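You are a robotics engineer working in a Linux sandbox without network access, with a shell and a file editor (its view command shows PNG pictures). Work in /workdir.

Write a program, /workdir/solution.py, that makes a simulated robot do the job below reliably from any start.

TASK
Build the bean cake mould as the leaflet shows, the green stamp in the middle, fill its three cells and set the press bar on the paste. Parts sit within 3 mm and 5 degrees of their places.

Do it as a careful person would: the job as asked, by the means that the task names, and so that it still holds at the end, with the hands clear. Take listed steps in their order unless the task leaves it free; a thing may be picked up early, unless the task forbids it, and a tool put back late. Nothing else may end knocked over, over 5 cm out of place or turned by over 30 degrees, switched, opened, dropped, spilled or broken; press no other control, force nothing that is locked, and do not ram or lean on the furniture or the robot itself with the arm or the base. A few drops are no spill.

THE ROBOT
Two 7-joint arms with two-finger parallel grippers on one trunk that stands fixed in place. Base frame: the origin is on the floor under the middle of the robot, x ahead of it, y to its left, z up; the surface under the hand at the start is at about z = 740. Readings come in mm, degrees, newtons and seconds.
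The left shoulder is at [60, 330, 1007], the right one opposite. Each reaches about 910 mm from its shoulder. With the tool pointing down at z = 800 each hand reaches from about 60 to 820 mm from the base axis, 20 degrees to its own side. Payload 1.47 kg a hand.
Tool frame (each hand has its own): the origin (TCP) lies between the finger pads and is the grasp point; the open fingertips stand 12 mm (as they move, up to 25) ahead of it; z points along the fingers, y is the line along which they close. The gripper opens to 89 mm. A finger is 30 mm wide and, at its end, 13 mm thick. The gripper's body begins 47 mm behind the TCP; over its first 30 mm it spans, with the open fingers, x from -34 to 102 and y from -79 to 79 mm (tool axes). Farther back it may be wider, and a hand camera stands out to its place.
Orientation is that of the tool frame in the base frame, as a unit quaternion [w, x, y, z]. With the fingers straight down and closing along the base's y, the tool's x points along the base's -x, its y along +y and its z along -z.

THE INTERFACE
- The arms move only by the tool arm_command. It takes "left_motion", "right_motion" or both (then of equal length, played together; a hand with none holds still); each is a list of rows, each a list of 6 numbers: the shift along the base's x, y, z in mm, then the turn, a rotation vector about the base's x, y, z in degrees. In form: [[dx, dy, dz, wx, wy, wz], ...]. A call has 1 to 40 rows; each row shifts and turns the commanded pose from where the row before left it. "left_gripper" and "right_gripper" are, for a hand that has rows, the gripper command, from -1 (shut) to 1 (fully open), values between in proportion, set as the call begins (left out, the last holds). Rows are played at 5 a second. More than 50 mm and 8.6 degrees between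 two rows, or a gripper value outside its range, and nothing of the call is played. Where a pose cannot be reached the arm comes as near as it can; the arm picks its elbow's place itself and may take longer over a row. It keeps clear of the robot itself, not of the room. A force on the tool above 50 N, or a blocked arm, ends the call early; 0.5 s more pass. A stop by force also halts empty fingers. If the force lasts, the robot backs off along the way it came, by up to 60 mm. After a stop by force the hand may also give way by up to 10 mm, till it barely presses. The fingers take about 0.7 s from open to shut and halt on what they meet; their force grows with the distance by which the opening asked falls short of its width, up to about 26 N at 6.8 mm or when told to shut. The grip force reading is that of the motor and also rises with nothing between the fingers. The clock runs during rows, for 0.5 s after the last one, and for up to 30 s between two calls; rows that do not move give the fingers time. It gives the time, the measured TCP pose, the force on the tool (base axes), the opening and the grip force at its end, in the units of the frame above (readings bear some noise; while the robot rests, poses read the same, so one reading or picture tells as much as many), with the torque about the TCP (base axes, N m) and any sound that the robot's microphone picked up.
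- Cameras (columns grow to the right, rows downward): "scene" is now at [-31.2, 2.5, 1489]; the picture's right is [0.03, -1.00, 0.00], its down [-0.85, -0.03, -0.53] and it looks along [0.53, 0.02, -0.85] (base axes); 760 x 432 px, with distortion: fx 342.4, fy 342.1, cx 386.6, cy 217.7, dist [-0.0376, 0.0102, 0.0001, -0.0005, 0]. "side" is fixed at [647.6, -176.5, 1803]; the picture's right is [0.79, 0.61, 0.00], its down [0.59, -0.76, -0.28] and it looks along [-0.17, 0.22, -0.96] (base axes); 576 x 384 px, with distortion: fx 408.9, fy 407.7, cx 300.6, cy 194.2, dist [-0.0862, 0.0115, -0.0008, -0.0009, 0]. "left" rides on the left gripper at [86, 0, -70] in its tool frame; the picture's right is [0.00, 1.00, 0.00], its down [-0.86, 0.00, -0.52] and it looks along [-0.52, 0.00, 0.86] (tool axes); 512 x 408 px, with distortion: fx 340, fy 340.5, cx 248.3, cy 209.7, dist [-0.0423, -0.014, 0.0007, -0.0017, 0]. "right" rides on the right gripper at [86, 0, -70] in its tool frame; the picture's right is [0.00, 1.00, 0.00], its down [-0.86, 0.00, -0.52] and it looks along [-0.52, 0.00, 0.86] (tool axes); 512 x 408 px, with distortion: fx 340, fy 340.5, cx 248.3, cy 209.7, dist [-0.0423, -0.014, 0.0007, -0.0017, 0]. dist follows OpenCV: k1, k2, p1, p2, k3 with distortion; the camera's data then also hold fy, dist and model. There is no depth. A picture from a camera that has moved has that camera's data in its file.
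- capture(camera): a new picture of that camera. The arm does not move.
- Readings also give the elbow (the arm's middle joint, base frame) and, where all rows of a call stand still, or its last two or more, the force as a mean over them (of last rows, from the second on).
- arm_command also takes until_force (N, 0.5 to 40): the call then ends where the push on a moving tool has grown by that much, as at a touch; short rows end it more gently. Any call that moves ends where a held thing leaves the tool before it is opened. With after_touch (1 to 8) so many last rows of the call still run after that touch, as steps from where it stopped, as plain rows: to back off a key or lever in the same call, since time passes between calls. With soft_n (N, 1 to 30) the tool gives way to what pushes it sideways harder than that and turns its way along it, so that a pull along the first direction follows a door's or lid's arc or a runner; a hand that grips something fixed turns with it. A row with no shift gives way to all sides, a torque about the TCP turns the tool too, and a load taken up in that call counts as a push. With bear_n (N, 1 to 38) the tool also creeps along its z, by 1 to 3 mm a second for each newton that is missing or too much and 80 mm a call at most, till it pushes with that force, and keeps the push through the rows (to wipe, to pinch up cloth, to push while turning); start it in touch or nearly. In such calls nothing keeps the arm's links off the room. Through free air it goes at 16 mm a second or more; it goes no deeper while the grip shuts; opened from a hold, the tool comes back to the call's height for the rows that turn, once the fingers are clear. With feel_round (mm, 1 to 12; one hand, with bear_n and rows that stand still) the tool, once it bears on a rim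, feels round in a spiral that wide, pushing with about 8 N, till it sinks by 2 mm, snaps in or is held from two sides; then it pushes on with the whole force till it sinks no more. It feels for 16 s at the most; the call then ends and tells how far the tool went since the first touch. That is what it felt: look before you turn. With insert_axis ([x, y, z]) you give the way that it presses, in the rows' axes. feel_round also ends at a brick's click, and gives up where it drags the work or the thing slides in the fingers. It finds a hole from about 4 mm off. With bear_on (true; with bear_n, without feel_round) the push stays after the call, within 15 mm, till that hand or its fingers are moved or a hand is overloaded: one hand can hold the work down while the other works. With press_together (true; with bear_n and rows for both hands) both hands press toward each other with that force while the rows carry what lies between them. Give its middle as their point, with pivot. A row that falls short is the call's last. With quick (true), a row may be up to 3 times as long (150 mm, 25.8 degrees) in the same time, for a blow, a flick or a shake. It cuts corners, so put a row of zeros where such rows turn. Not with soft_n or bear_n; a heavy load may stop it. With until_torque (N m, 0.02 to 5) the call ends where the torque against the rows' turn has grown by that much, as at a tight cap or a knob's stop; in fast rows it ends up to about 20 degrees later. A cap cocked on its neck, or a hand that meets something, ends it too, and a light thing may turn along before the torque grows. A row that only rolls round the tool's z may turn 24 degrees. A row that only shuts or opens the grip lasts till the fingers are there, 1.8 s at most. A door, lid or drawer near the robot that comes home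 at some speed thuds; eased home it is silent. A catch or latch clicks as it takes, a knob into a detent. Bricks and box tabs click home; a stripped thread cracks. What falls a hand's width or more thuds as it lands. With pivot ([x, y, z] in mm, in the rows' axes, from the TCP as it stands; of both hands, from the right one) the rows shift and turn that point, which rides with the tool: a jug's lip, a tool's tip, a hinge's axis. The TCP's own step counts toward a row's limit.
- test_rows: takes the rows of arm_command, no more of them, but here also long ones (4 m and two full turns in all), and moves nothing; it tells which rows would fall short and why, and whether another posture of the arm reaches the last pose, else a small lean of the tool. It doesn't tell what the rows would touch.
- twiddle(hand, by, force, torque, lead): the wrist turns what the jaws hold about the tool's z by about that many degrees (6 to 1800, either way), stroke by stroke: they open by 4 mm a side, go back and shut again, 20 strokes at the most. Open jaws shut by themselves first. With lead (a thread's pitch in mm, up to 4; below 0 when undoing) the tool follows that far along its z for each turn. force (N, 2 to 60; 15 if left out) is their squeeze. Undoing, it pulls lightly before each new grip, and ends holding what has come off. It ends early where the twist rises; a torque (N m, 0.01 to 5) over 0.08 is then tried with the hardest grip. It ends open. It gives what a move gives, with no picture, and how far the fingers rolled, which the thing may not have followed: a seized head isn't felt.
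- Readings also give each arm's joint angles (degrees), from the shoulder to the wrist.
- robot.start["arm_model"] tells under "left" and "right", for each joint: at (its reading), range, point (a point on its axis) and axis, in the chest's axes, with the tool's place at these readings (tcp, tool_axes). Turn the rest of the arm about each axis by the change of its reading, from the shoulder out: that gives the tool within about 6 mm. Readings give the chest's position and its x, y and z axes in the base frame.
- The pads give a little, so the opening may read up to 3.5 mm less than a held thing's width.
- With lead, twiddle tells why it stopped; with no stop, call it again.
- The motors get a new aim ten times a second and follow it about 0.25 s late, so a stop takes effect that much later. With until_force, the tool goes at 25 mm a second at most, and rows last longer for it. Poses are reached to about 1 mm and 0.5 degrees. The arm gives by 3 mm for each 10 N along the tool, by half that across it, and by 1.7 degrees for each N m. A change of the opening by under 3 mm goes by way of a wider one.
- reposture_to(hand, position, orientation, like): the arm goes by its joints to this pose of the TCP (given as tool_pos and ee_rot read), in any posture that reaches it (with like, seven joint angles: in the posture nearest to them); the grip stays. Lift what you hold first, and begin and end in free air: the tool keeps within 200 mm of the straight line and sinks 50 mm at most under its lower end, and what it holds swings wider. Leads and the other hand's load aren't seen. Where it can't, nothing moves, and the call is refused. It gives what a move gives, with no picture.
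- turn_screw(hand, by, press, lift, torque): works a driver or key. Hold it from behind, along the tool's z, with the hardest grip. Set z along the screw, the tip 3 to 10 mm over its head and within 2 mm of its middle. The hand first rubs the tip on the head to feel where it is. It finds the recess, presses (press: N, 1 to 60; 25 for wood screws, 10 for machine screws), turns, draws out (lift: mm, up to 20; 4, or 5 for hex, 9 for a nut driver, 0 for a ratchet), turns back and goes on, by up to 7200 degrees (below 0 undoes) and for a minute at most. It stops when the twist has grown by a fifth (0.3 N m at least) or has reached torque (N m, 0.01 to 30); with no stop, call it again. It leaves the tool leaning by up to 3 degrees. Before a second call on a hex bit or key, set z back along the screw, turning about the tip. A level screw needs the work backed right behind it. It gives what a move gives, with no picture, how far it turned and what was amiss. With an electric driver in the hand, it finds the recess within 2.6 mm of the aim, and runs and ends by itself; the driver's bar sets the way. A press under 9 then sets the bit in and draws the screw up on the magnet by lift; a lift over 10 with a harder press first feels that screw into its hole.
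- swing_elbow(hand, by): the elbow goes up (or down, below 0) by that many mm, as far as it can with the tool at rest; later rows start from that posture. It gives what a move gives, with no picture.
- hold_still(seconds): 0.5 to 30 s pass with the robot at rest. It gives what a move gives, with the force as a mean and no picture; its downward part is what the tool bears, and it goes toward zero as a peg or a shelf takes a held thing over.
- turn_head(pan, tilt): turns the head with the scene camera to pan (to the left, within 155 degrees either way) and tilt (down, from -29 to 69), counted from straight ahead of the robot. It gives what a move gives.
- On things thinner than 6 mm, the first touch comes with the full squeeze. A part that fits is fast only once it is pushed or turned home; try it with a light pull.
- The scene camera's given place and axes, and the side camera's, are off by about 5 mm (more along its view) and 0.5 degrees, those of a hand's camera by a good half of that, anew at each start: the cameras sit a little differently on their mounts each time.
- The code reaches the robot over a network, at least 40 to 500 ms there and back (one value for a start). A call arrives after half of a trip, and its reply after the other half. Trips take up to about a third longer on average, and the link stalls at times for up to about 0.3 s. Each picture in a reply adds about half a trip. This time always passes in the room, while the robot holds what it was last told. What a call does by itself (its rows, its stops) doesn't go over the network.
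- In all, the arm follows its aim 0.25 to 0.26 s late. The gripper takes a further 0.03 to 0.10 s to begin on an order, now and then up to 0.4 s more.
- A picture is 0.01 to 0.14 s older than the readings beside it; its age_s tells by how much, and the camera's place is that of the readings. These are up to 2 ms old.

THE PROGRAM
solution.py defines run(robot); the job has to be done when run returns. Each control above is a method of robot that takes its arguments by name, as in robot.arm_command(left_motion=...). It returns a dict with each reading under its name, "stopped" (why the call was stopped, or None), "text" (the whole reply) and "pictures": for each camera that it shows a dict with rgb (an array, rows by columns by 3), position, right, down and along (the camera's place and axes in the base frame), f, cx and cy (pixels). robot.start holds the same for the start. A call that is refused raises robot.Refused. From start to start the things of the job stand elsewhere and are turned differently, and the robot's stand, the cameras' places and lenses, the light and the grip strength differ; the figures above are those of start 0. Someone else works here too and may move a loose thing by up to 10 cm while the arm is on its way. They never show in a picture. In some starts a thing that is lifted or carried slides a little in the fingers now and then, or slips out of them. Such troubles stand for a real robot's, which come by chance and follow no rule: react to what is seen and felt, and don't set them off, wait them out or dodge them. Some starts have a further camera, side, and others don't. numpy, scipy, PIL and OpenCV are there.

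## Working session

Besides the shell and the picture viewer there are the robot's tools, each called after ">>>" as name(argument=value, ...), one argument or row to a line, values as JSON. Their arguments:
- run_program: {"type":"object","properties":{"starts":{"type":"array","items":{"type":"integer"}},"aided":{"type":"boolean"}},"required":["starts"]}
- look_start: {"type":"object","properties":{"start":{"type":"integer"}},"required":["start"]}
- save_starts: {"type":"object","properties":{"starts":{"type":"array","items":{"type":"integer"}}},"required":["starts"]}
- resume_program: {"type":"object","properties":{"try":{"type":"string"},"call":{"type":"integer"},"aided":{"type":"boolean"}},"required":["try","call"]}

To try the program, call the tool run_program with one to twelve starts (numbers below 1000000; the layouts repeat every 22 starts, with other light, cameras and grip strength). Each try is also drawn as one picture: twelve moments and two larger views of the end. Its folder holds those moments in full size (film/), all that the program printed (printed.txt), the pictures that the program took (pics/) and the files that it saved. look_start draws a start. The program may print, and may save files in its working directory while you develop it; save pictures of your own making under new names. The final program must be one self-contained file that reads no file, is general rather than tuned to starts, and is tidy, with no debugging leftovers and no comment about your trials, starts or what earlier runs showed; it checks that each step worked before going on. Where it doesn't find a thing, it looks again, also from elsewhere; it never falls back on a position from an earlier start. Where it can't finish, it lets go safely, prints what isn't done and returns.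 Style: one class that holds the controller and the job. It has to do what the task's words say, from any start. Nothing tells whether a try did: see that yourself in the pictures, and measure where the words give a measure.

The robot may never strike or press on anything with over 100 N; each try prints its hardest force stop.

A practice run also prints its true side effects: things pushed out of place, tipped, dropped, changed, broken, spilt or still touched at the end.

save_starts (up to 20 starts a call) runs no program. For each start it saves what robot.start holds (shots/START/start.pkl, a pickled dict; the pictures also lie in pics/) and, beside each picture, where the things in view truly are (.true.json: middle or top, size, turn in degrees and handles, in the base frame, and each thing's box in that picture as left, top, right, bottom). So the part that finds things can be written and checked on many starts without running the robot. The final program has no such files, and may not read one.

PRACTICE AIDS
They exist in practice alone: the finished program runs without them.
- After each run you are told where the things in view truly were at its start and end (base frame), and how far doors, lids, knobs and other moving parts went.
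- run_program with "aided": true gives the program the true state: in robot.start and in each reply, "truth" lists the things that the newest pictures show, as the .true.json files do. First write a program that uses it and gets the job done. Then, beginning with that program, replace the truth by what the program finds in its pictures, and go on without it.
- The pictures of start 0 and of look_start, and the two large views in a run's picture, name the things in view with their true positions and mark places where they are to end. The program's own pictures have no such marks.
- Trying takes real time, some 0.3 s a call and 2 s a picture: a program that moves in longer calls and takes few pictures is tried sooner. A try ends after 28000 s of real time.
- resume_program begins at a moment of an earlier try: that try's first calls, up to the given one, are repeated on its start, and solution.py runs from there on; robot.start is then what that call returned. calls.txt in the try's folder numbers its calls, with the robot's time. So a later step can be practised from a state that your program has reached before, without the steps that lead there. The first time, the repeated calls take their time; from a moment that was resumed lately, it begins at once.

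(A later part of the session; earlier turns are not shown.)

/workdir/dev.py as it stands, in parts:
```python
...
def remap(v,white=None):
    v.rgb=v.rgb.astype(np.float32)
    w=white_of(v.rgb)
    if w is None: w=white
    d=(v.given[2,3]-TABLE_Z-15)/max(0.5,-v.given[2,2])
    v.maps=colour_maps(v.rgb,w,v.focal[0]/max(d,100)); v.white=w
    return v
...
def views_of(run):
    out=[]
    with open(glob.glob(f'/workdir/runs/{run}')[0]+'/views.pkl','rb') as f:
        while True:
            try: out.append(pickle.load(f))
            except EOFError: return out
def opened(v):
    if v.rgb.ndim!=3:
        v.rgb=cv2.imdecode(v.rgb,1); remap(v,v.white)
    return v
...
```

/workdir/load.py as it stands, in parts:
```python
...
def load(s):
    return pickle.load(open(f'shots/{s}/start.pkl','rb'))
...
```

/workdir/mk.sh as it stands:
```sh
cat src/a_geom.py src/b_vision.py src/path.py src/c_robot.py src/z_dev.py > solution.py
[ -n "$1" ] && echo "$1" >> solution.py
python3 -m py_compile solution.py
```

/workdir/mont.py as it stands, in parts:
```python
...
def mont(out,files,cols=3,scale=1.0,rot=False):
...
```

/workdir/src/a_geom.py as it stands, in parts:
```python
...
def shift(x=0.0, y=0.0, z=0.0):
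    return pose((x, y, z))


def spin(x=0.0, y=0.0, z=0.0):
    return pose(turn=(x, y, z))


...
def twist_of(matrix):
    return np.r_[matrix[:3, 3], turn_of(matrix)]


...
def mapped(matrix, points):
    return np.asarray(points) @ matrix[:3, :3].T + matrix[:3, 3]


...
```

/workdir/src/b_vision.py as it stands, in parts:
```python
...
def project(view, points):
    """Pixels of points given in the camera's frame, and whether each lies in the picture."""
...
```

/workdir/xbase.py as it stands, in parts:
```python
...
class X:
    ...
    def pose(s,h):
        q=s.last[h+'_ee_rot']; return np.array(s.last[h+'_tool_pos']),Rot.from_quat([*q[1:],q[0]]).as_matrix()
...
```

View /workdir/m.png

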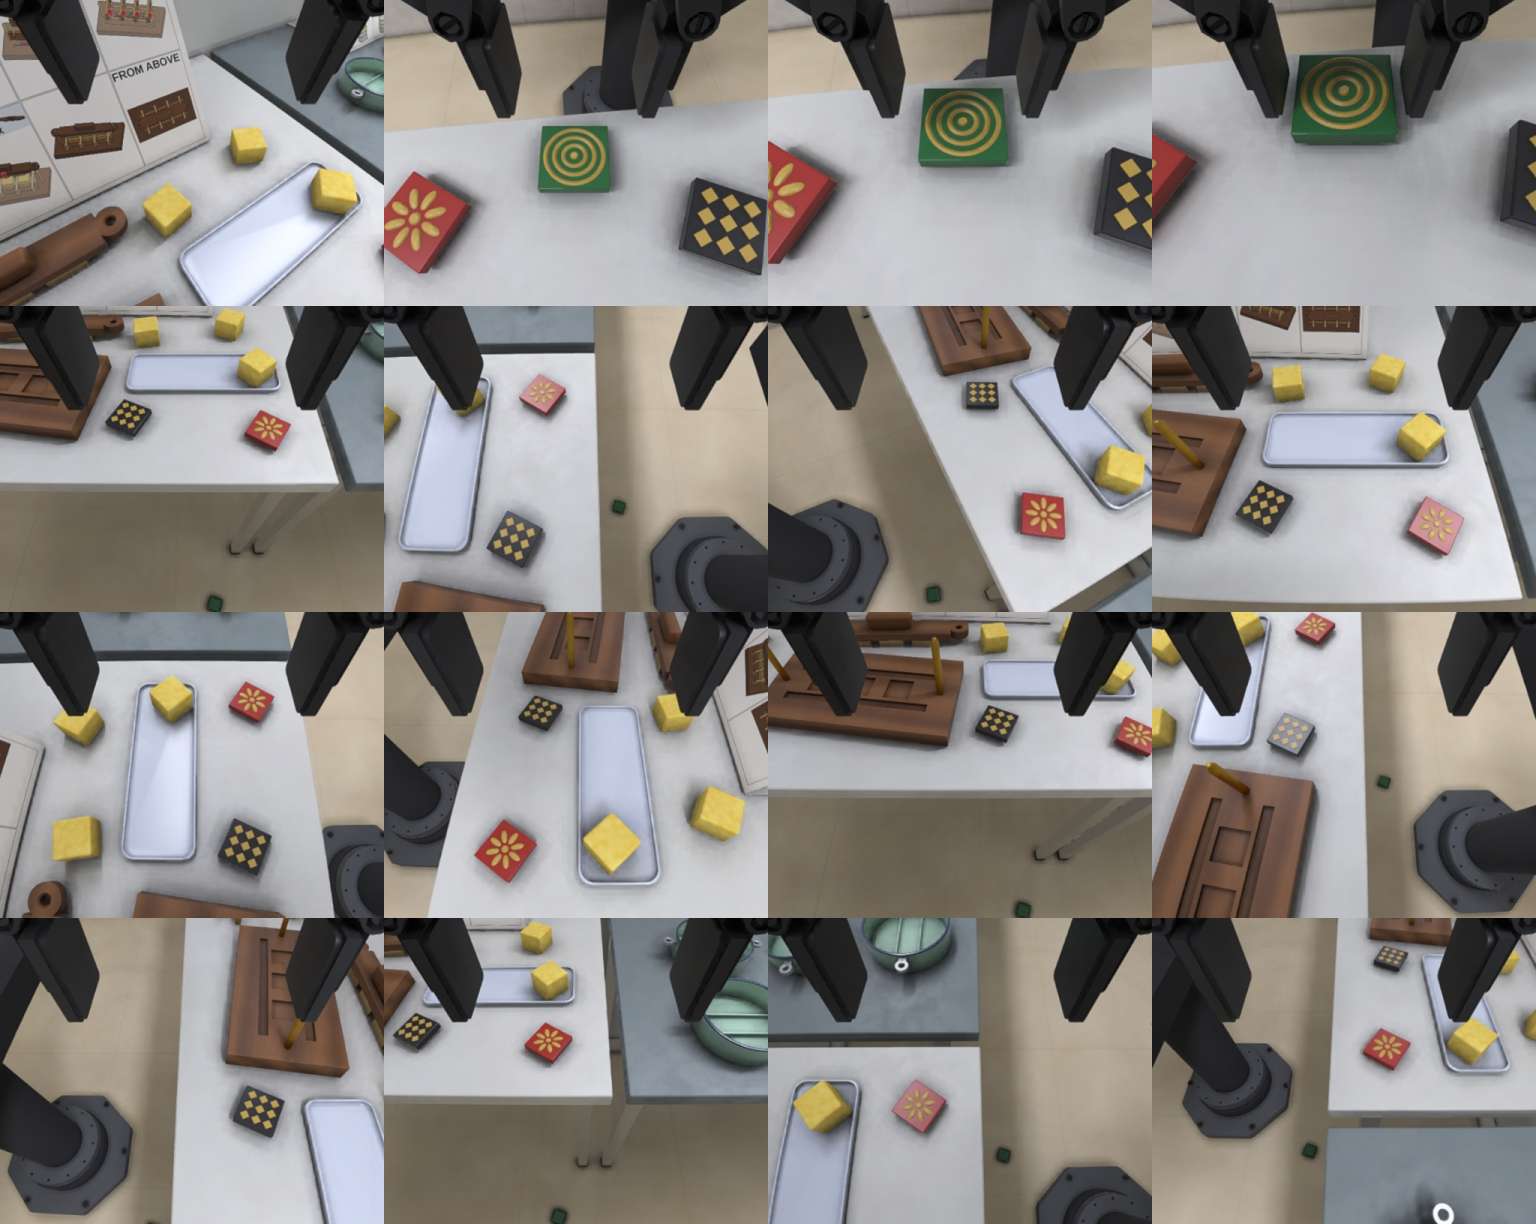

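```bash
cd /workdir && sh mk.sh && echo ok
```

```text
ok
```

>>> run_program(
  starts=[1003,1004],
  aided=true,
)

```text
start 1003: the program ran to its end; ended at 888 s after 504 calls; force stops 0; side effects: none; picture: runs/029_start1003/film.png
truly, at the start (base frame, mm): mould board middle [621.0, 86.0, 796.0], turned -98.0 degrees; mould rail middle [528.0, 426.0, 757.0], turned -84.0 degrees; mould rail middle [580.0, 393.0, 757.0], turned -95.0 degrees; cross slat middle [814.0, 491.0, 755.0], turned 118.0 degrees; cross slat middle [654.0, 502.0, 755.0], turned -85.0 degrees; cross slat middle [714.0, 372.0, 755.0], turned 11.0 degrees; cross slat middle [736.0, 320.0, 755.0], turned 5.0 degrees; flower stamp middle [540.0, -307.0, 748.0], turned -123.0 degrees; ring stamp middle [507.0, -204.0, 748.0], turned -6.0 degrees; lattice stamp middle [561.0, -115.0, 748.0], turned -26.0 degrees; bean paste block middle [771.0, -269.0, 757.0], turned 152.0 degrees; bean paste block middle [650.0, -302.0, 761.0], turned 42.0 degrees; bean paste block middle [749.0, -121.0, 757.0], turned -80.0 degrees; press bar middle [772.0, 64.0, 765.0], turned -91.0 degrees
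truly, at the end (base frame, mm): mould board middle [619.0, 85.0, 796.0], turned -97.0 degrees; mould rail middle [649.0, 81.0, 778.0], turned -97.0 degrees; mould rail middle [588.0, 89.0, 778.0], turned -97.0 degrees; cross slat middle [615.0, 55.0, 781.0], turned -7.0 degrees; cross slat middle [608.0, -5.0, 781.0], turned 173.0 degrees; cross slat middle [623.0, 114.0, 781.0], turned -7.0 degrees; cross slat middle [630.0, 175.0, 781.0], turned -7.0 degrees; flower stamp middle [626.0, 145.0, 769.0], turned -97.0 degrees; ring stamp middle [619.0, 85.0, 769.0], turned -7.0 degrees; lattice stamp middle [611.0, 26.0, 769.0], turned -7.0 degrees; bean paste block middle [626.0, 144.0, 793.0], turned 173.0 degrees; bean paste block middle [619.0, 85.0, 793.0], turned 83.0 degrees; bean paste block middle [611.0, 26.0, 793.0], turned -7.0 degrees; press bar middle [619.0, 86.0, 835.0], turned -97.0 degrees; ribbed tin middle [574.0, -580.0, 759.0], turned -90.0 degrees

start 1004: the program ran to its end; ended at 793 s after 447 calls; force stops 0; side effects: none; picture: runs/029_start1004/film.png
truly, at the start (base frame, mm): mould board middle [489.0, -70.0, 796.0], turned -90.0 degrees; mould rail middle [456.0, 319.0, 757.0], turned 64.0 degrees; mould rail middle [542.0, 376.0, 757.0], turned -88.0 degrees; cross slat middle [643.0, 255.0, 755.0], turned -26.0 degrees; cross slat middle [601.0, 140.0, 755.0], turned -42.0 degrees; cross slat middle [435.0, 124.0, 755.0], turned -155.0 degrees; cross slat middle [674.0, 344.0, 755.0], turned 169.0 degrees; flower stamp middle [433.0, -437.0, 748.0], turned 142.0 degrees; ring stamp middle [646.0, -261.0, 748.0], turned -11.0 degrees; lattice stamp middle [768.0, -369.0, 748.0], turned 175.0 degrees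; bean paste block middle [625.0, -327.0, 757.0], turned 174.0 degrees; bean paste block middle [432.0, -276.0, 757.0], turned 13.0 degrees; bean paste block middle [526.0, -419.0, 761.0], turned 140.0 degrees; press bar middle [647.0, -72.0, 765.0], turned 104.0 degrees; paste tray middle [534.0, -360.0, 744.0], turned -89.0 degrees; leaflet middle [820.0, -80.0, 873.0], turned -91.0 degrees
truly, at the end (base frame, mm): mould board middle [489.0, -70.0, 796.0], turned -90.0 degrees; mould rail middle [458.0, -71.0, 778.0], turned 90.0 degrees; mould rail middle [520.0, -71.0, 778.0], turned -90.0 degrees; cross slat middle [489.0, -101.0, 781.0], turned 0.0 degrees; cross slat middle [489.0, -161.0, 781.0], turned 180.0 degrees; cross slat middle [489.0, 20.0, 781.0], turned 180.0 degrees; cross slat middle [489.0, -40.0, 781.0], turned 180.0 degrees; flower stamp middle [489.0, -10.0, 769.0], turned 180.0 degrees; ring stamp middle [489.0, -70.0, 769.0], turned 0.0 degrees; lattice stamp middle [489.0, -130.0, 769.0], turned 180.0 degrees; bean paste block middle [489.0, -10.0, 793.0], turned -180.0 degrees; bean paste block middle [488.0, -131.0, 793.0], turned 0.0 degrees; bean paste block middle [489.0, -71.0, 793.0], turned 180.0 degrees; press bar middle [489.0, -69.0, 835.0], turned 90.0 degrees; bean dumpling pack middle [454.0, 705.0, 749.0], turned -86.0 degrees; ribbed tin middle [474.0, -730.0, 759.0], turned -90.0 degrees
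```

```bash
cd /workdir; python3 sm.py '029*'; head -14 runs/029_start1004/log.txt | cut -c1-220; head -14 runs/029_start1003/log.txt | cut -c1-220; cat res.py; ls runs | sed 's/_start.*//' | uniq -c | tr '\n' ' '
```

```text
029_start1003 g r blackRv32: <no longer there v34 last 560 -115 -0 board -208 31> [v37 517 -163 8 t0] b r r s slatLv78/l24: <not carried over v81 last 730 218 72 board 145 -94> [v84 722 279 15 t0] s s slatLv102/l10/c-12: SLIDE(v107 -1,4,1) ok; p pasteRv123/l16: <not lifted v126 last 770 -271 67 board -334 -195> [v129 742 -287 17 t0] pasteRv129/l16: SLIDE(v133 -0,3,-0) ok; p p 

029_start1004 g r b r r s s s s p p p p 

survey #56 v14 board 488.7 -70.6 740.0 -0.0 0.1 89.9 missing [] leaflet 710 -71 740 0 0 -3
TAKE green stamp right #56 v14 t=89 at 646 -262 740 79 cost 0.7 tilt 0 cant 0 cam 169 tool tilt 0
  refind True 0.5 0.1 -0.0 -0.2 sup 0.99
  refind True 0.1 -0.0 -0.0 0.0 sup 0.96
  refind True 0.1 0.1 -0.0 0.0 sup 1.00
  refind True 0.0 -0.0 -0.1 0.0 sup 0.97
  took True #67 v18 open 46.8 held -0.6 0.0 1.0 0.0 0.0 0.0
  meas #71 v19 off -1.3 -0.2 38.6 -0.3 0.2 -0.1 | held -1.6 0.2 2.1 -0.0 -0.4 0.1 sup 0.97x2 | board 0.4 0.1 0.2 0.0 0.89 | land 1.0 -1.0 -0.9 -0.0 F 1 0 -0
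  meas #73 v20 off -1.1 -0.4 19.0 -0.3 0.2 -0.0 | held -1.7 0.3 2.2 -0.0 -0.4 0.0 sup 0.99x2 | board -0.1 0.0 -0.1 0.0 0.90 | land 0.6 -1.9 1.0 0.1 F 0 0 0
  meas #75 v21 off -0.2 -0.9 7.6 -0.1 0.1 0.1 | held -1.6 0.3 2.3 -0.0 -0.6 -0.0 sup 0.98x2 | board 0.0 0.3 0.2 -0.0 0.90 | land -0.2 -1.5 0.1 0.0 F 1 0 -1
  meas #78 v22 off 0.2 0.2 -0.1 -0.1 0.1 -0.1 | held -0.8 0.3 1.1 -0.0 -0.4 0.2 sup 0.97x2 | board 0.2 -0.2 -0.1 -0.0 0.84 | land -0.8 -1.4 -1.6 -0.1 F 2 0 1
  SEATED #81 v23 0.2 0.5 sup 0.99
TAKE red stamp right #81 v23 t=146 at 433 -438 740 52 cost 0.8 tilt 0 cant 0 cam -128 tool tilt 0
  refind True 0.1 0.6 -0.0 -0.2 sup 1.00
survey #56 v14 board 621.0 86.2 740.0 0.0 -0.0 81.9 missing [] leaflet 814 -21 740 0 0 -5
TAKE green stamp right #56 v14 t=76 at 507 -204 740 85 cost 5.0 tilt 6 cant 0 cam -5 tool tilt 6
  refind True -0.5 0.8 -0.0 -0.5 sup 1.00
  refind True 0.4 -0.6 -0.1 0.4 sup 0.98
  refind True -0.2 -0.3 -0.0 -0.3 sup 1.00
  refind True 0.2 0.2 -0.1 -0.1 sup 0.98
  took True #66 v18 open 46.9 held 0.1 -0.0 0.3 0.0 -0.0 -0.0
  meas #70 v19 off -0.8 1.1 36.6 1.3 0.1 -0.3 | held -0.3 0.3 2.0 -0.0 -1.2 0.1 sup 0.99x2 | board 0.1 -0.0 0.1 0.0 1.00 | land -0.1 0.4 0.5 0.2 F 1 -0 0
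  meas #72 v20 off 0.6 0.5 20.3 -0.3 -0.3 0.1 | held -0.3 0.2 2.2 -0.0 -0.9 0.3 sup 0.99x2 | board -0.3 -0.2 -0.0 -0.0 1.00 | land -0.2 0.3 -0.4 -0.2 F 1 1 -0
  meas #74 v21 off 0.1 0.2 9.7 -0.3 -0.1 0.2 | held 0.7 0.2 0.5 -0.0 -0.4 0.1 sup 0.99x47 | board 0.2 0.1 0.0 -0.0 0.90 | land -1.2 0.1 -0.1 -0.0 F -0 0 -0
  meas #77 v22 off -0.0 0.3 -0.4 0.2 -0.1 0.2 | held 0.7 0.2 0.5 -0.0 -0.5 0.1 sup 0.99x2 | board -0.1 -0.0 -0.1 -0.0 0.88 | land -0.2 0.5 -2.5 -0.2 F -1 0 4
  SEATED #80 v23 -0.2 0.1 sup 0.97
TAKE red stamp right #80 v23 t=133 at 540 -307 740 56 cost 10.3 tilt 12 cant 0 cam 56 tool tilt 12
  refind True 0.1 0.5 -0.0 0.3 sup 0.94
# res.py RUN VIEW : dev build that resumes with the knowledge held at that view
from dev import *
import subprocess
V=views_of(sys.argv[1]); i=int(sys.argv[2]); v=V[i]
mount={c:(inv(w.given)@w.pose).tolist() for w in V[:i+1] for c in [w.camera]}
loose=[(k,p.tolist()) for k,p in v.loose]
homes=[(k,p.tolist()) for k,p in V[15].loose if p[2,3]<742.5 and not any(norm((p-q)[:3,3])<15 for _,q in v.loose)]
code=f'''
def _survey(self):
    self.board=np.array({v.board.tolist()}); self.leaflet=np.array({v.leaflet.tolist()})
    self.mount.update({{k:np.array(m) for k,m in {mount}.items()}})
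    for i,w in {({k:w.tolist() for k,w in v.built.items()})}.items(): self.record(i,np.array(w))
    for k,p in {loose}: self.note(k,np.array(p))
    self.homes=[SimpleNamespace(kind=k,pose=np.array(p)) for k,p in {homes}]
    self.parked={{h for h in SIDE if abs(self.tool(h)[1,3])>500 and self.tool(h)[0,3]<320}}
    {sys.argv[3] if len(sys.argv)>3 else 'pass'}
Dev.survey=_survey
{sys.argv[4] if len(sys.argv)>4 else ''}
'''
open('solution.py','w').write(''.join(open('src/'+f).read() for f in ('a_geom.py','b_vision.py','path.py','c_robot.py','z_dev.py'))+code)
print('call',v.call,v.caller,len(v.built),[(k,p[:3,3].round()) for k,p in v.loose if 'slat' in k or 'green' in k])
      1 003       1 004       1 005       2 006      10 007      10 008       1 009       1 010       1 011       1 012       1 013       6 014       6 015       1 016       6 017       6 018       6 019       6 020       6 021       1 022       1 023       1 024       1 025      12 026      12 027      11 028       2 029 
```

```bash
cd /workdir && for f in runs/0*/log.txt; do awk -v f=$f '/^TAKE/{t=$0; d=0} /DROP/{d=1} /left the tool/{lt=$0} /SETBACK it (was not lifted|was not carried|slipped)/{ if(!d){s=$0; w=1} } /FOUND/{ if(w){print substr(f,6,14), t; print "    " s; print "    " $0; w=0} }' $f; done | sed 's/#[0-9]* //; s/t=[0-9]* //; s/cost [0-9.]* //' | cut -c1-150
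```

```text
015_start24/lo TAKE green stamp right v15 at 467 -328 740 71 tilt 0 cant 0 cam -109 -> -91
      SETBACK it slipped out v19 last 488 -112 90 board 0 0
      FOUND v22 489 -140 36 yaw -90 tilt 0 true 489 -140 34 yaw -180 tilt 0
015_start24/lo TAKE black stamp right v40 at 464 -466 740 56 tilt 0 cant 0 cam 56 -> 89
      SETBACK it was not carried over v43 last 487 -169 126 board -57 1
      FOUND v46 484 -192 36 yaw 87 tilt 1 true 484 -192 34 yaw -93 tilt 0
015_start24/lo TAKE rail left v63 at 704 164 740 173 tilt 0 cant 0 cam -7 -> -91
      SETBACK it was not lifted v67 last 656 162 128 board 281 -166
      FOUND v70 707 162 17 yaw 174 tilt 0 true 708 161 17 yaw 174 tilt 0
015_start24/lo TAKE paste right v124 at 660 -475 740 18 tilt 0 cant 0 cam 18 -> 89
      SETBACK it was not lifted v127 last 661 -475 93 board -358 -182
      FOUND v130 662 -472 16 yaw -74 tilt 0 true 662 -473 17 yaw -165 tilt 0
015_start27/lo TAKE black stamp right v31 at 658 -284 740 30 tilt 0 cant 0 cam 120 -> 87
      SETBACK it was not lifted v35 last 546 -284 127 board -259 -93
      FOUND v38 none true 544 -347 14 yaw 175 tilt 174
017_start30/lo TAKE slat left v62 at 651 383 740 76 tilt 24 cant 0 cam -104 tool tilt 24
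      SETBACK it was not carried over v65 last 558 236 131 board 213 -30
      FOUND v68 577 295 15 yaw 53 tilt 0 true 576 295 15 yaw -126 tilt 0
017_start30/lo TAKE slat left v76 at 713 246 740 -1 tilt 24 cant 0 cam -1 tool tilt 24
      SETBACK it was not carried over v79 last 588 165 126 board 142 -62
      FOUND v82 691 174 15 yaw -8 tilt 0 true 607 223 15 yaw 178 tilt 0
017_start31/lo TAKE green stamp right v14 at 508 -294 740 15 tilt 0 cant 0 cam -75 tool tilt 0
      SETBACK it was not lifted v18 last 510 -295 88 board -233 48
      FOUND v21 505 -300 9 yaw 14 tilt 0 true 505 -299 8 yaw -76 tilt 0
017_start31/lo TAKE slat left v115 at 786 320 740 105 tilt 10 cant 0 cam -75 tool tilt 10
      SETBACK it was not carried over v119 last 610 110 132 board 182 -20
      FOUND v122 615 152 14 yaw 64 tilt 0 true 616 152 15 yaw 64 tilt 0
017_start32/lo TAKE slat right v87 at 525 -6 763 -19 tilt 90 cant 0 cam 176 tool tilt 20
      SETBACK it was not carried over v91 last 525 -5 269 board 13 95
      FOUND v95 526 12 23 yaw -5 tilt 90 true 525 12 23 yaw -4 tilt 90
017_start32/lo TAKE slat right v95 at 524 -3 763 -19 tilt 90 cant 0 cam 175 tool tilt 20
      SETBACK it was not carried over v99 last 524 -4 267 board 13 95
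      FOUND v103 524 12 22 yaw -5 tilt 90 true 524 12 23 yaw -5 tilt 90
017_start32/lo TAKE slat left v122 at 633 139 764 57 tilt 90 cant 0 cam 59 tool tilt 18
      SETBACK it was not carried over v129 last 622 -27 253 board -0 -4
      FOUND v132 none true 786 94 5 yaw 5 tilt 90
017_start32/lo TAKE slat left v146 at 725 291 745 43 tilt 90 cant 0 cam 55 tool tilt 0
      SETBACK it was not carried over v149 last 724 291 259 board 326 -77
      FOUND v153 713 299 4 yaw 55 tilt 90 true 714 300 5 yaw 54 tilt 90
017_start32/lo TAKE slat left v158 at 726 291 745 43 tilt 90 cant 0 cam 55 tool tilt 0
      SETBACK it was not carried over v162 last 688 292 234 board 324 -41
      FOUND v166 714 299 4 yaw 55 tilt 90 true 714 300 5 yaw 55 tilt 90
017_start32/lo TAKE slat left v171 at 727 291 744 43 tilt 90 cant 0 cam 55 tool tilt 30
      SETBACK it was not lifted v174 last 728 290 161 board 326 -81
      FOUND v177 715 305 4 yaw 52 tilt 91 true 716 306 5 yaw 52 tilt 90
017_start32/lo TAKE slat left v177 at 727 296 744 40 tilt 90 cant 0 cam 52 tool tilt 1
      SETBACK it was not carried over v181 last 726 295 258 board 331 -79
      FOUND v185 715 306 4 yaw 52 tilt 91 true 715 306 5 yaw 52 tilt 90
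017_start32/lo TAKE slat left v190 at 728 297 745 41 tilt 90 cant 0 cam 52 tool tilt 1
      SETBACK it was not carried over v194 last 725 297 258 board 333 -77
      FOUND v198 715 306 4 yaw 52 tilt 91 true 716 306 5 yaw 52 tilt 90
017_start32/lo TAKE slat left v203 at 727 296 744 41 tilt 90 cant 0 cam 53 tool tilt 30
      SETBACK it was not carried over v207 last 728 296 269 board 332 -81
      FOUND v211 715 304 4 yaw 52 tilt 91 true 715 305 5 yaw 52 tilt 90
017_start33/lo TAKE press bar right v149 at 699 -63 740 90 tilt 0 cant 0 cam -90 tool tilt 0
      SETBACK it was not lifted v152 last 610 -65 126 board -45 -139
      FOUND v155 670 -64 17 yaw 90 tilt 0 true 670 -64 25 yaw -91 tilt 0
017_start35/lo TAKE black stamp right v42 at 561 -115 740 65 tilt 0 cant 0 cam -115 tool tilt 0
      SETBACK it was not carried over v45 last 614 27 126 board -60 -1
      FOUND v48 613 26 30 yaw -8 tilt 1 true 613 26 29 yaw -8 tilt 0
017_start35/lo TAKE rail left v54 at 587 290 792 -11 tilt 180 cant 0 cam 76 tool tilt 10
      SETBACK it was not carried over v60 last 620 88 284 board 1 1
      FOUND v63 616 71 275 yaw 168 tilt 95 true 577 138 32 yaw 73 tilt 90
017_start35/lo TAKE rail left v67 at 580 394 740 85 tilt 0 cant 0 cam -95 tool tilt 0
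      SETBACK it was not lifted v70 last 580 392 89 board 297 84
      FOUND v73 582 393 17 yaw 84 tilt 0 true 582 393 17 yaw -96 tilt 0
017_start35/lo TAKE rail left v73 at 582 393 739 84 tilt 0 cant 0 cam 84 tool tilt 0
      SETBACK it was not lifted v76 last 583 394 117 board 299 82
      FOUND v79 565 397 5 yaw 83 tilt 90 true 566 396 6 yaw -97 tilt 90
017_start35/lo TAKE rail left v79 at 583 394 745 64 tilt 90 cant 0 cam -97 tool tilt 0
      SETBACK it was not lifted v83 last 582 396 187 board 301 83
      FOUND v84 567 396 5 yaw -98 tilt 90 true 568 395 6 yaw -98 tilt 90
017_start35/lo TAKE rail left v84 at 585 393 745 -75 tilt 90 cant 0 cam -98 tool tilt 0
      SETBACK it was not carried over v91 last 620 87 296 board 0 1
      FOUND v95 560 -115 24 yaw 154 tilt 0 true 577 138 32 yaw 73 tilt 90
017_start35/lo TAKE rail left v137 at 575 144 772 -93 tilt 90 cant 0 cam -122 tool tilt 0
      SETBACK it was not carried over v143 last 622 88 276 board 1 -1
      FOUND v145 664 92 34 yaw -98 tilt 91 true 754 106 43 yaw -140 tilt 0
018_start41/lo TAKE green stamp right v14 at 505 -257 740 22 tilt 0 cant 0 cam 22 tool tilt 0
      SETBACK it was not lifted v17 last 505 -256 104 board -192 27
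      FOUND v20 473 -251 10 yaw -15 tilt 2 true 473 -251 8 yaw 75 tilt 0
019_start42/lo TAKE slat left v93 at 582 81 775 -10 tilt 45 cant 0 cam -179 tool tilt 46
      SETBACK it was not carried over v97 last 611 30 148 board 41 -37
      FOUND v100 600 72 60 yaw -32 tilt 90 true 600 71 61 yaw -32 tilt 90
021_start48/lo TAKE press bar left v124 at 713 114 740 81 tilt 0 cant 0 cam 81 tool tilt 0
      SETBACK it was not lifted v127 last 713 113 61 board 96 -153
      FOUND v130 715 114 17 yaw 81 tilt 1 true 715 114 25 yaw -99 tilt 0
021_start52/lo TAKE green stamp right v19 at 461 -181 740 82 tilt 0 cant 0 cam -8 tool tilt 1
      SETBACK it was not carried over v22 last 587 -78 60 board -100 -70
      FOUND v25 641 -116 5 yaw 104 tilt 180 true 641 -115 8 yaw -166 tilt 180
021_start55/lo TAKE paste right v102 at 717 -328 740 40 tilt 0 cant 0 cam -140 tool tilt 1
      SETBACK it was not lifted v105 last 717 -327 61 board -284 -285
      FOUND v108 716 -329 18 yaw 39 tilt 0 true 715 -329 17 yaw 129 tilt 0
023_start52/lo TAKE green stamp right v5 at 634 -77 755 2 tilt 180 cant 0 cam 36 tool tilt 1
      SETBACK it was not carried over v12 last 512 25 67 board 1 9
      FOUND v15 462 -43 32 yaw -165 tilt 180 true 462 -43 34 yaw 15 tilt 180
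026_start58/lo TAKE paste right v97 at 526 -421 743 50 tilt 0 cant 0 cam 140 tool tilt 0
      SETBACK it was not lifted v100 last 529 -420 60 board -347 -45
      FOUND v103 531 -420 21 yaw 48 tilt 0 true 531 -419 21 yaw 138 tilt 0
026_start59/lo TAKE black stamp right v33 at 439 -235 740 4 tilt 0 cant 0 cam 94 tool tilt 0
      SETBACK it was not carried over v36 last 513 -32 132 board -132 18
      FOUND v39 498 -129 10 yaw 142 tilt 1 true 498 -130 8 yaw 142 tilt 0
026_start62/lo TAKE slat left v60 at 524 540 740 115 tilt 24 cant 0 cam -65 tool tilt 24
      SETBACK it was not carried over v63 last 517 388 62 board 356 -11
      FOUND v66 534 457 5 yaw 82 tilt 88 true 535 457 5 yaw 82 tilt 90
026_start65/lo TAKE paste right v100 at 610 -563 740 20 tilt 0 cant 0 cam 20 tool tilt 0
      SETBACK it was not lifted v104 last 610 -565 60 board -445 -191
      FOUND v107 618 -568 17 yaw 20 tilt 1 true 619 -569 17 yaw -160 tilt 0
026_start67/lo TAKE red stamp right v22 at 485 -423 740 83 tilt 0 cant 0 cam -97 tool tilt 0
      SETBACK it was not lifted v26 last 467 -420 62 board -446 73
      FOUND v29 444 -411 9 yaw 91 tilt 1 true 444 -411 8 yaw -89 tilt 0
026_start67/lo TAKE rail left v59 at 477 353 740 75 tilt 0 cant 0 cam 75 tool tilt 0
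      SETBACK it was not lifted v62 last 476 353 61 board 326 45
      FOUND v65 463 356 5 yaw 71 tilt 90 true 463 356 6 yaw 71 tilt 90
026_start67/lo TAKE paste right v131 at 775 -381 739 83 tilt 8 cant 0 cam -7 tool tilt 8
      SETBACK it was not lifted v134 last 775 -380 60 board -415 -234
      FOUND v137 780 -370 17 yaw 89 tilt 1 true 780 -370 17 yaw -1 tilt 0
027_start69/lo TAKE paste right v120 at 832 -347 740 39 tilt 23 cant 0 cam 39 tool tilt 23
      SETBACK it was not carried over v124 last 673 -234 59 board -163 -154
      FOUND v127 727 -275 16 yaw 38 tilt 0 true 727 -274 17 yaw 38 tilt 0
027_start73/lo TAKE red stamp right v26 at 422 -459 740 150 tilt 0 cant 0 cam -120 tool tilt 1
      SETBACK it was not lifted v29 last 422 -458 61 board -417 69
      FOUND v32 423 -477 9 yaw 42 tilt 1 true 422 -477 8 yaw 42 tilt 0
029_start1003/ TAKE slat left v78 at 714 372 740 12 tilt 24 cant 0 cam 12 tool tilt 24
      SETBACK it was not carried over v81 last 730 218 72 board 145 -94
      FOUND v84 723 279 14 yaw 11 tilt 0 true 722 279 15 yaw 11 tilt 0
029_start1003/ TAKE paste right v123 at 772 -270 739 63 tilt 16 cant 0 cam 63 tool tilt 16
      SETBACK it was not lifted v126 last 770 -271 67 board -334 -195
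      FOUND v129 742 -287 16 yaw 55 tilt 0 true 742 -287 17 yaw 145 tilt 0
```

```bash
cd /workdir && cat > lf.py <<'E'
from dev import *
import os
out={}
for d in sorted(glob.glob('runs/02[679]*')):
    V=views_of(os.path.basename(d)); T=None
    for v in V:
        for t in (v.truth or []):
            if t['name']=='leaflet': T=t
    est=V[15].leaflet
    S=[v for v in V[:15]]
    out[d[5:]]=(S,V[15].board,est,T,V[15].loose)
    print(d[5:],None if est is None else twist_of(est)[[0,1,5]].round(1), T and (T['centre'],T['yaw'],T['size']), T and (np.array(T['centre'][:2])-est[:2,3]).round(0))
pickle.dump(out,open('leaf.pkl','wb'))
E
python3 lf.py
```

```text
026_start57 [824.2 -24.5  -3. ] ([924.0, -34.0, 873.0], -92.0, [420.0, 193.0, 265.0]) [100.  -9.]
026_start58 [719.7 -85.8  -3. ] ([820.0, -80.0, 873.0], -91.0, [420.0, 193.0, 265.0]) [100.   6.]
026_start59 [762.3 188.2   0. ] ([872.0, 187.0, 873.0], -88.0, [420.0, 193.0, 265.0]) [110.  -1.]
026_start60 [ 735.5 -114.4   -1.5] ([845.0, -119.0, 873.0], -89.0, [420.0, 193.0, 265.0]) [109.  -5.]
026_start61 [850.6 -56.5  -1.5] ([934.0, -65.0, 873.0], -92.0, [420.0, 193.0, 265.0]) [83. -8.]
026_start62 [771.5   5.    3. ] ([872.0, 4.0, 873.0], -88.0, [420.0, 193.0, 265.0]) [101.  -1.]
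026_start63 [789.7 -65.8  -1.5] ([888.0, -70.0, 873.0], -90.0, [420.0, 193.0, 265.0]) [98. -4.]
026_start64 [756.5 -21.4  -3. ] ([862.0, -27.0, 873.0], -91.0, [420.0, 193.0, 265.0]) [105.  -6.]
026_start65 [ 733.7 -121.9   -1.5] ([845.0, -131.0, 873.0], -89.0, [420.0, 193.0, 265.0]) [111.  -9.]
026_start66 [560.8 -59.    0. ] ([667.0, -66.0, 873.0], -88.0, [420.0, 193.0, 265.0]) [106.  -7.]
026_start67 [789.8 -47.3  -1.5] ([900.0, -54.0, 873.0], -90.0, [420.0, 193.0, 265.0]) [110.  -7.]
026_start68 [ 774.2 -122.3    3. ] ([873.0, -120.0, 873.0], -87.0, [420.0, 193.0, 265.0]) [99.  2.]
027_start69 [822.3 -61.2   1.5] ([897.0, -59.0, 873.0], -91.0, [420.0, 193.0, 265.0]) [75.  2.]
027_start70 [788.5 -10.1   4.5] ([886.0, -8.0, 873.0], -86.0, [420.0, 193.0, 265.0]) [97.  2.]
027_start71 [720.3 -25.8  -4.5] ([829.0, -38.0, 873.0], -92.0, [420.0, 193.0, 265.0]) [109. -12.]
027_start72 [838.7  89.6  -3. ] ([942.0, 94.0, 873.0], -91.0, [420.0, 193.0, 265.0]) [103.   4.]
027_start73 [ 734.6 -106.     4.5] ([833.0, -103.0, 873.0], -85.0, [420.0, 193.0, 265.0]) [98.  3.]
027_start74 [797.   32.9   1.5] ([897.0, 30.0, 873.0], -91.0, [420.0, 193.0, 265.0]) [100.  -3.]
027_start75 [784.8 -67.6  -1.5] ([894.0, -73.0, 873.0], -91.0, [420.0, 193.0, 265.0]) [109.  -5.]
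027_start76 [823.9  16.8  -7.5] ([934.0, 7.0, 873.0], -94.0, [420.0, 193.0, 265.0]) [110. -10.]
027_start77 [742.4 -59.1  -3. ] ([848.0, -63.0, 873.0], -90.0, [420.0, 193.0, 265.0]) [106.  -4.]
027_start78 [ 782.3 -146.1    0. ] ([884.0, -149.0, 873.0], -89.0, [420.0, 193.0, 265.0]) [102.  -3.]
027_start79 [825.3 -25.   -3. ] ([924.0, -34.0, 873.0], -92.0, [420.0, 193.0, 265.0]) [99. -9.]
027_start80 [710.4 -72.3  -3. ] ([820.0, -80.0, 873.0], -91.0, [420.0, 193.0, 265.0]) [110.  -8.]
029_start1003 [814.4 -21.2  -4.5] ([924.0, -34.0, 873.0], -92.0, [420.0, 193.0, 265.0]) [110. -13.]
029_start1004 [710.3 -70.6  -3. ] ([820.0, -80.0, 873.0], -91.0, [420.0, 193.0, 265.0]) [110.  -9.]
```

```bash
cd /workdir && cat > lf2.py <<'E'
from dev import *
D=pickle.load(open('leaf.pkl','rb'))
ims=[]
for k in ('026_start66','027_start69','029_start1004'):
    S,B,est,T,L=D[k]
    print([(v.camera,v.caller) for v in S])
    W=pose((*T['centre'][:2],740),(0,0,T['yaw']+90))@shift(-96.5)
    a,u=np.meshgrid(np.arange(230,-230,-1.0),np.arange(310,-20,-1.0))
    P=mapped(W@spin(y=26.8),np.stack([0*a,a,u],-1))
    for v in (S[0],S[5],S[12]):
        opened(v); px,ins=project(v,mapped(inv(v.pose),P))
        ims.append(cv2.remap(v.rgb,px.astype(np.float32),None,cv2.INTER_CUBIC).clip(0,255).astype(np.uint8)[:,:,::-1]*ins[...,None].astype(np.uint8))
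mont('m.png',ims,3)
E
python3 lf2.py | head -1
```

```text
[('scene', 'find_board'), ('scene', 'find_board'), ('scene', 'find_board'), ('scene', 'find_board'), ('left', 'look_from'), ('left', 'look_from'), ('left', 'look_from'), ('left', 'look_from'), ('left', 'look_from'), ('left', 'look_from'), ('left', 'look_from'), ('right', 'look_from'), ('right', 'look_from'), ('right', 'look_from'), ('right', 'look_from')]
```

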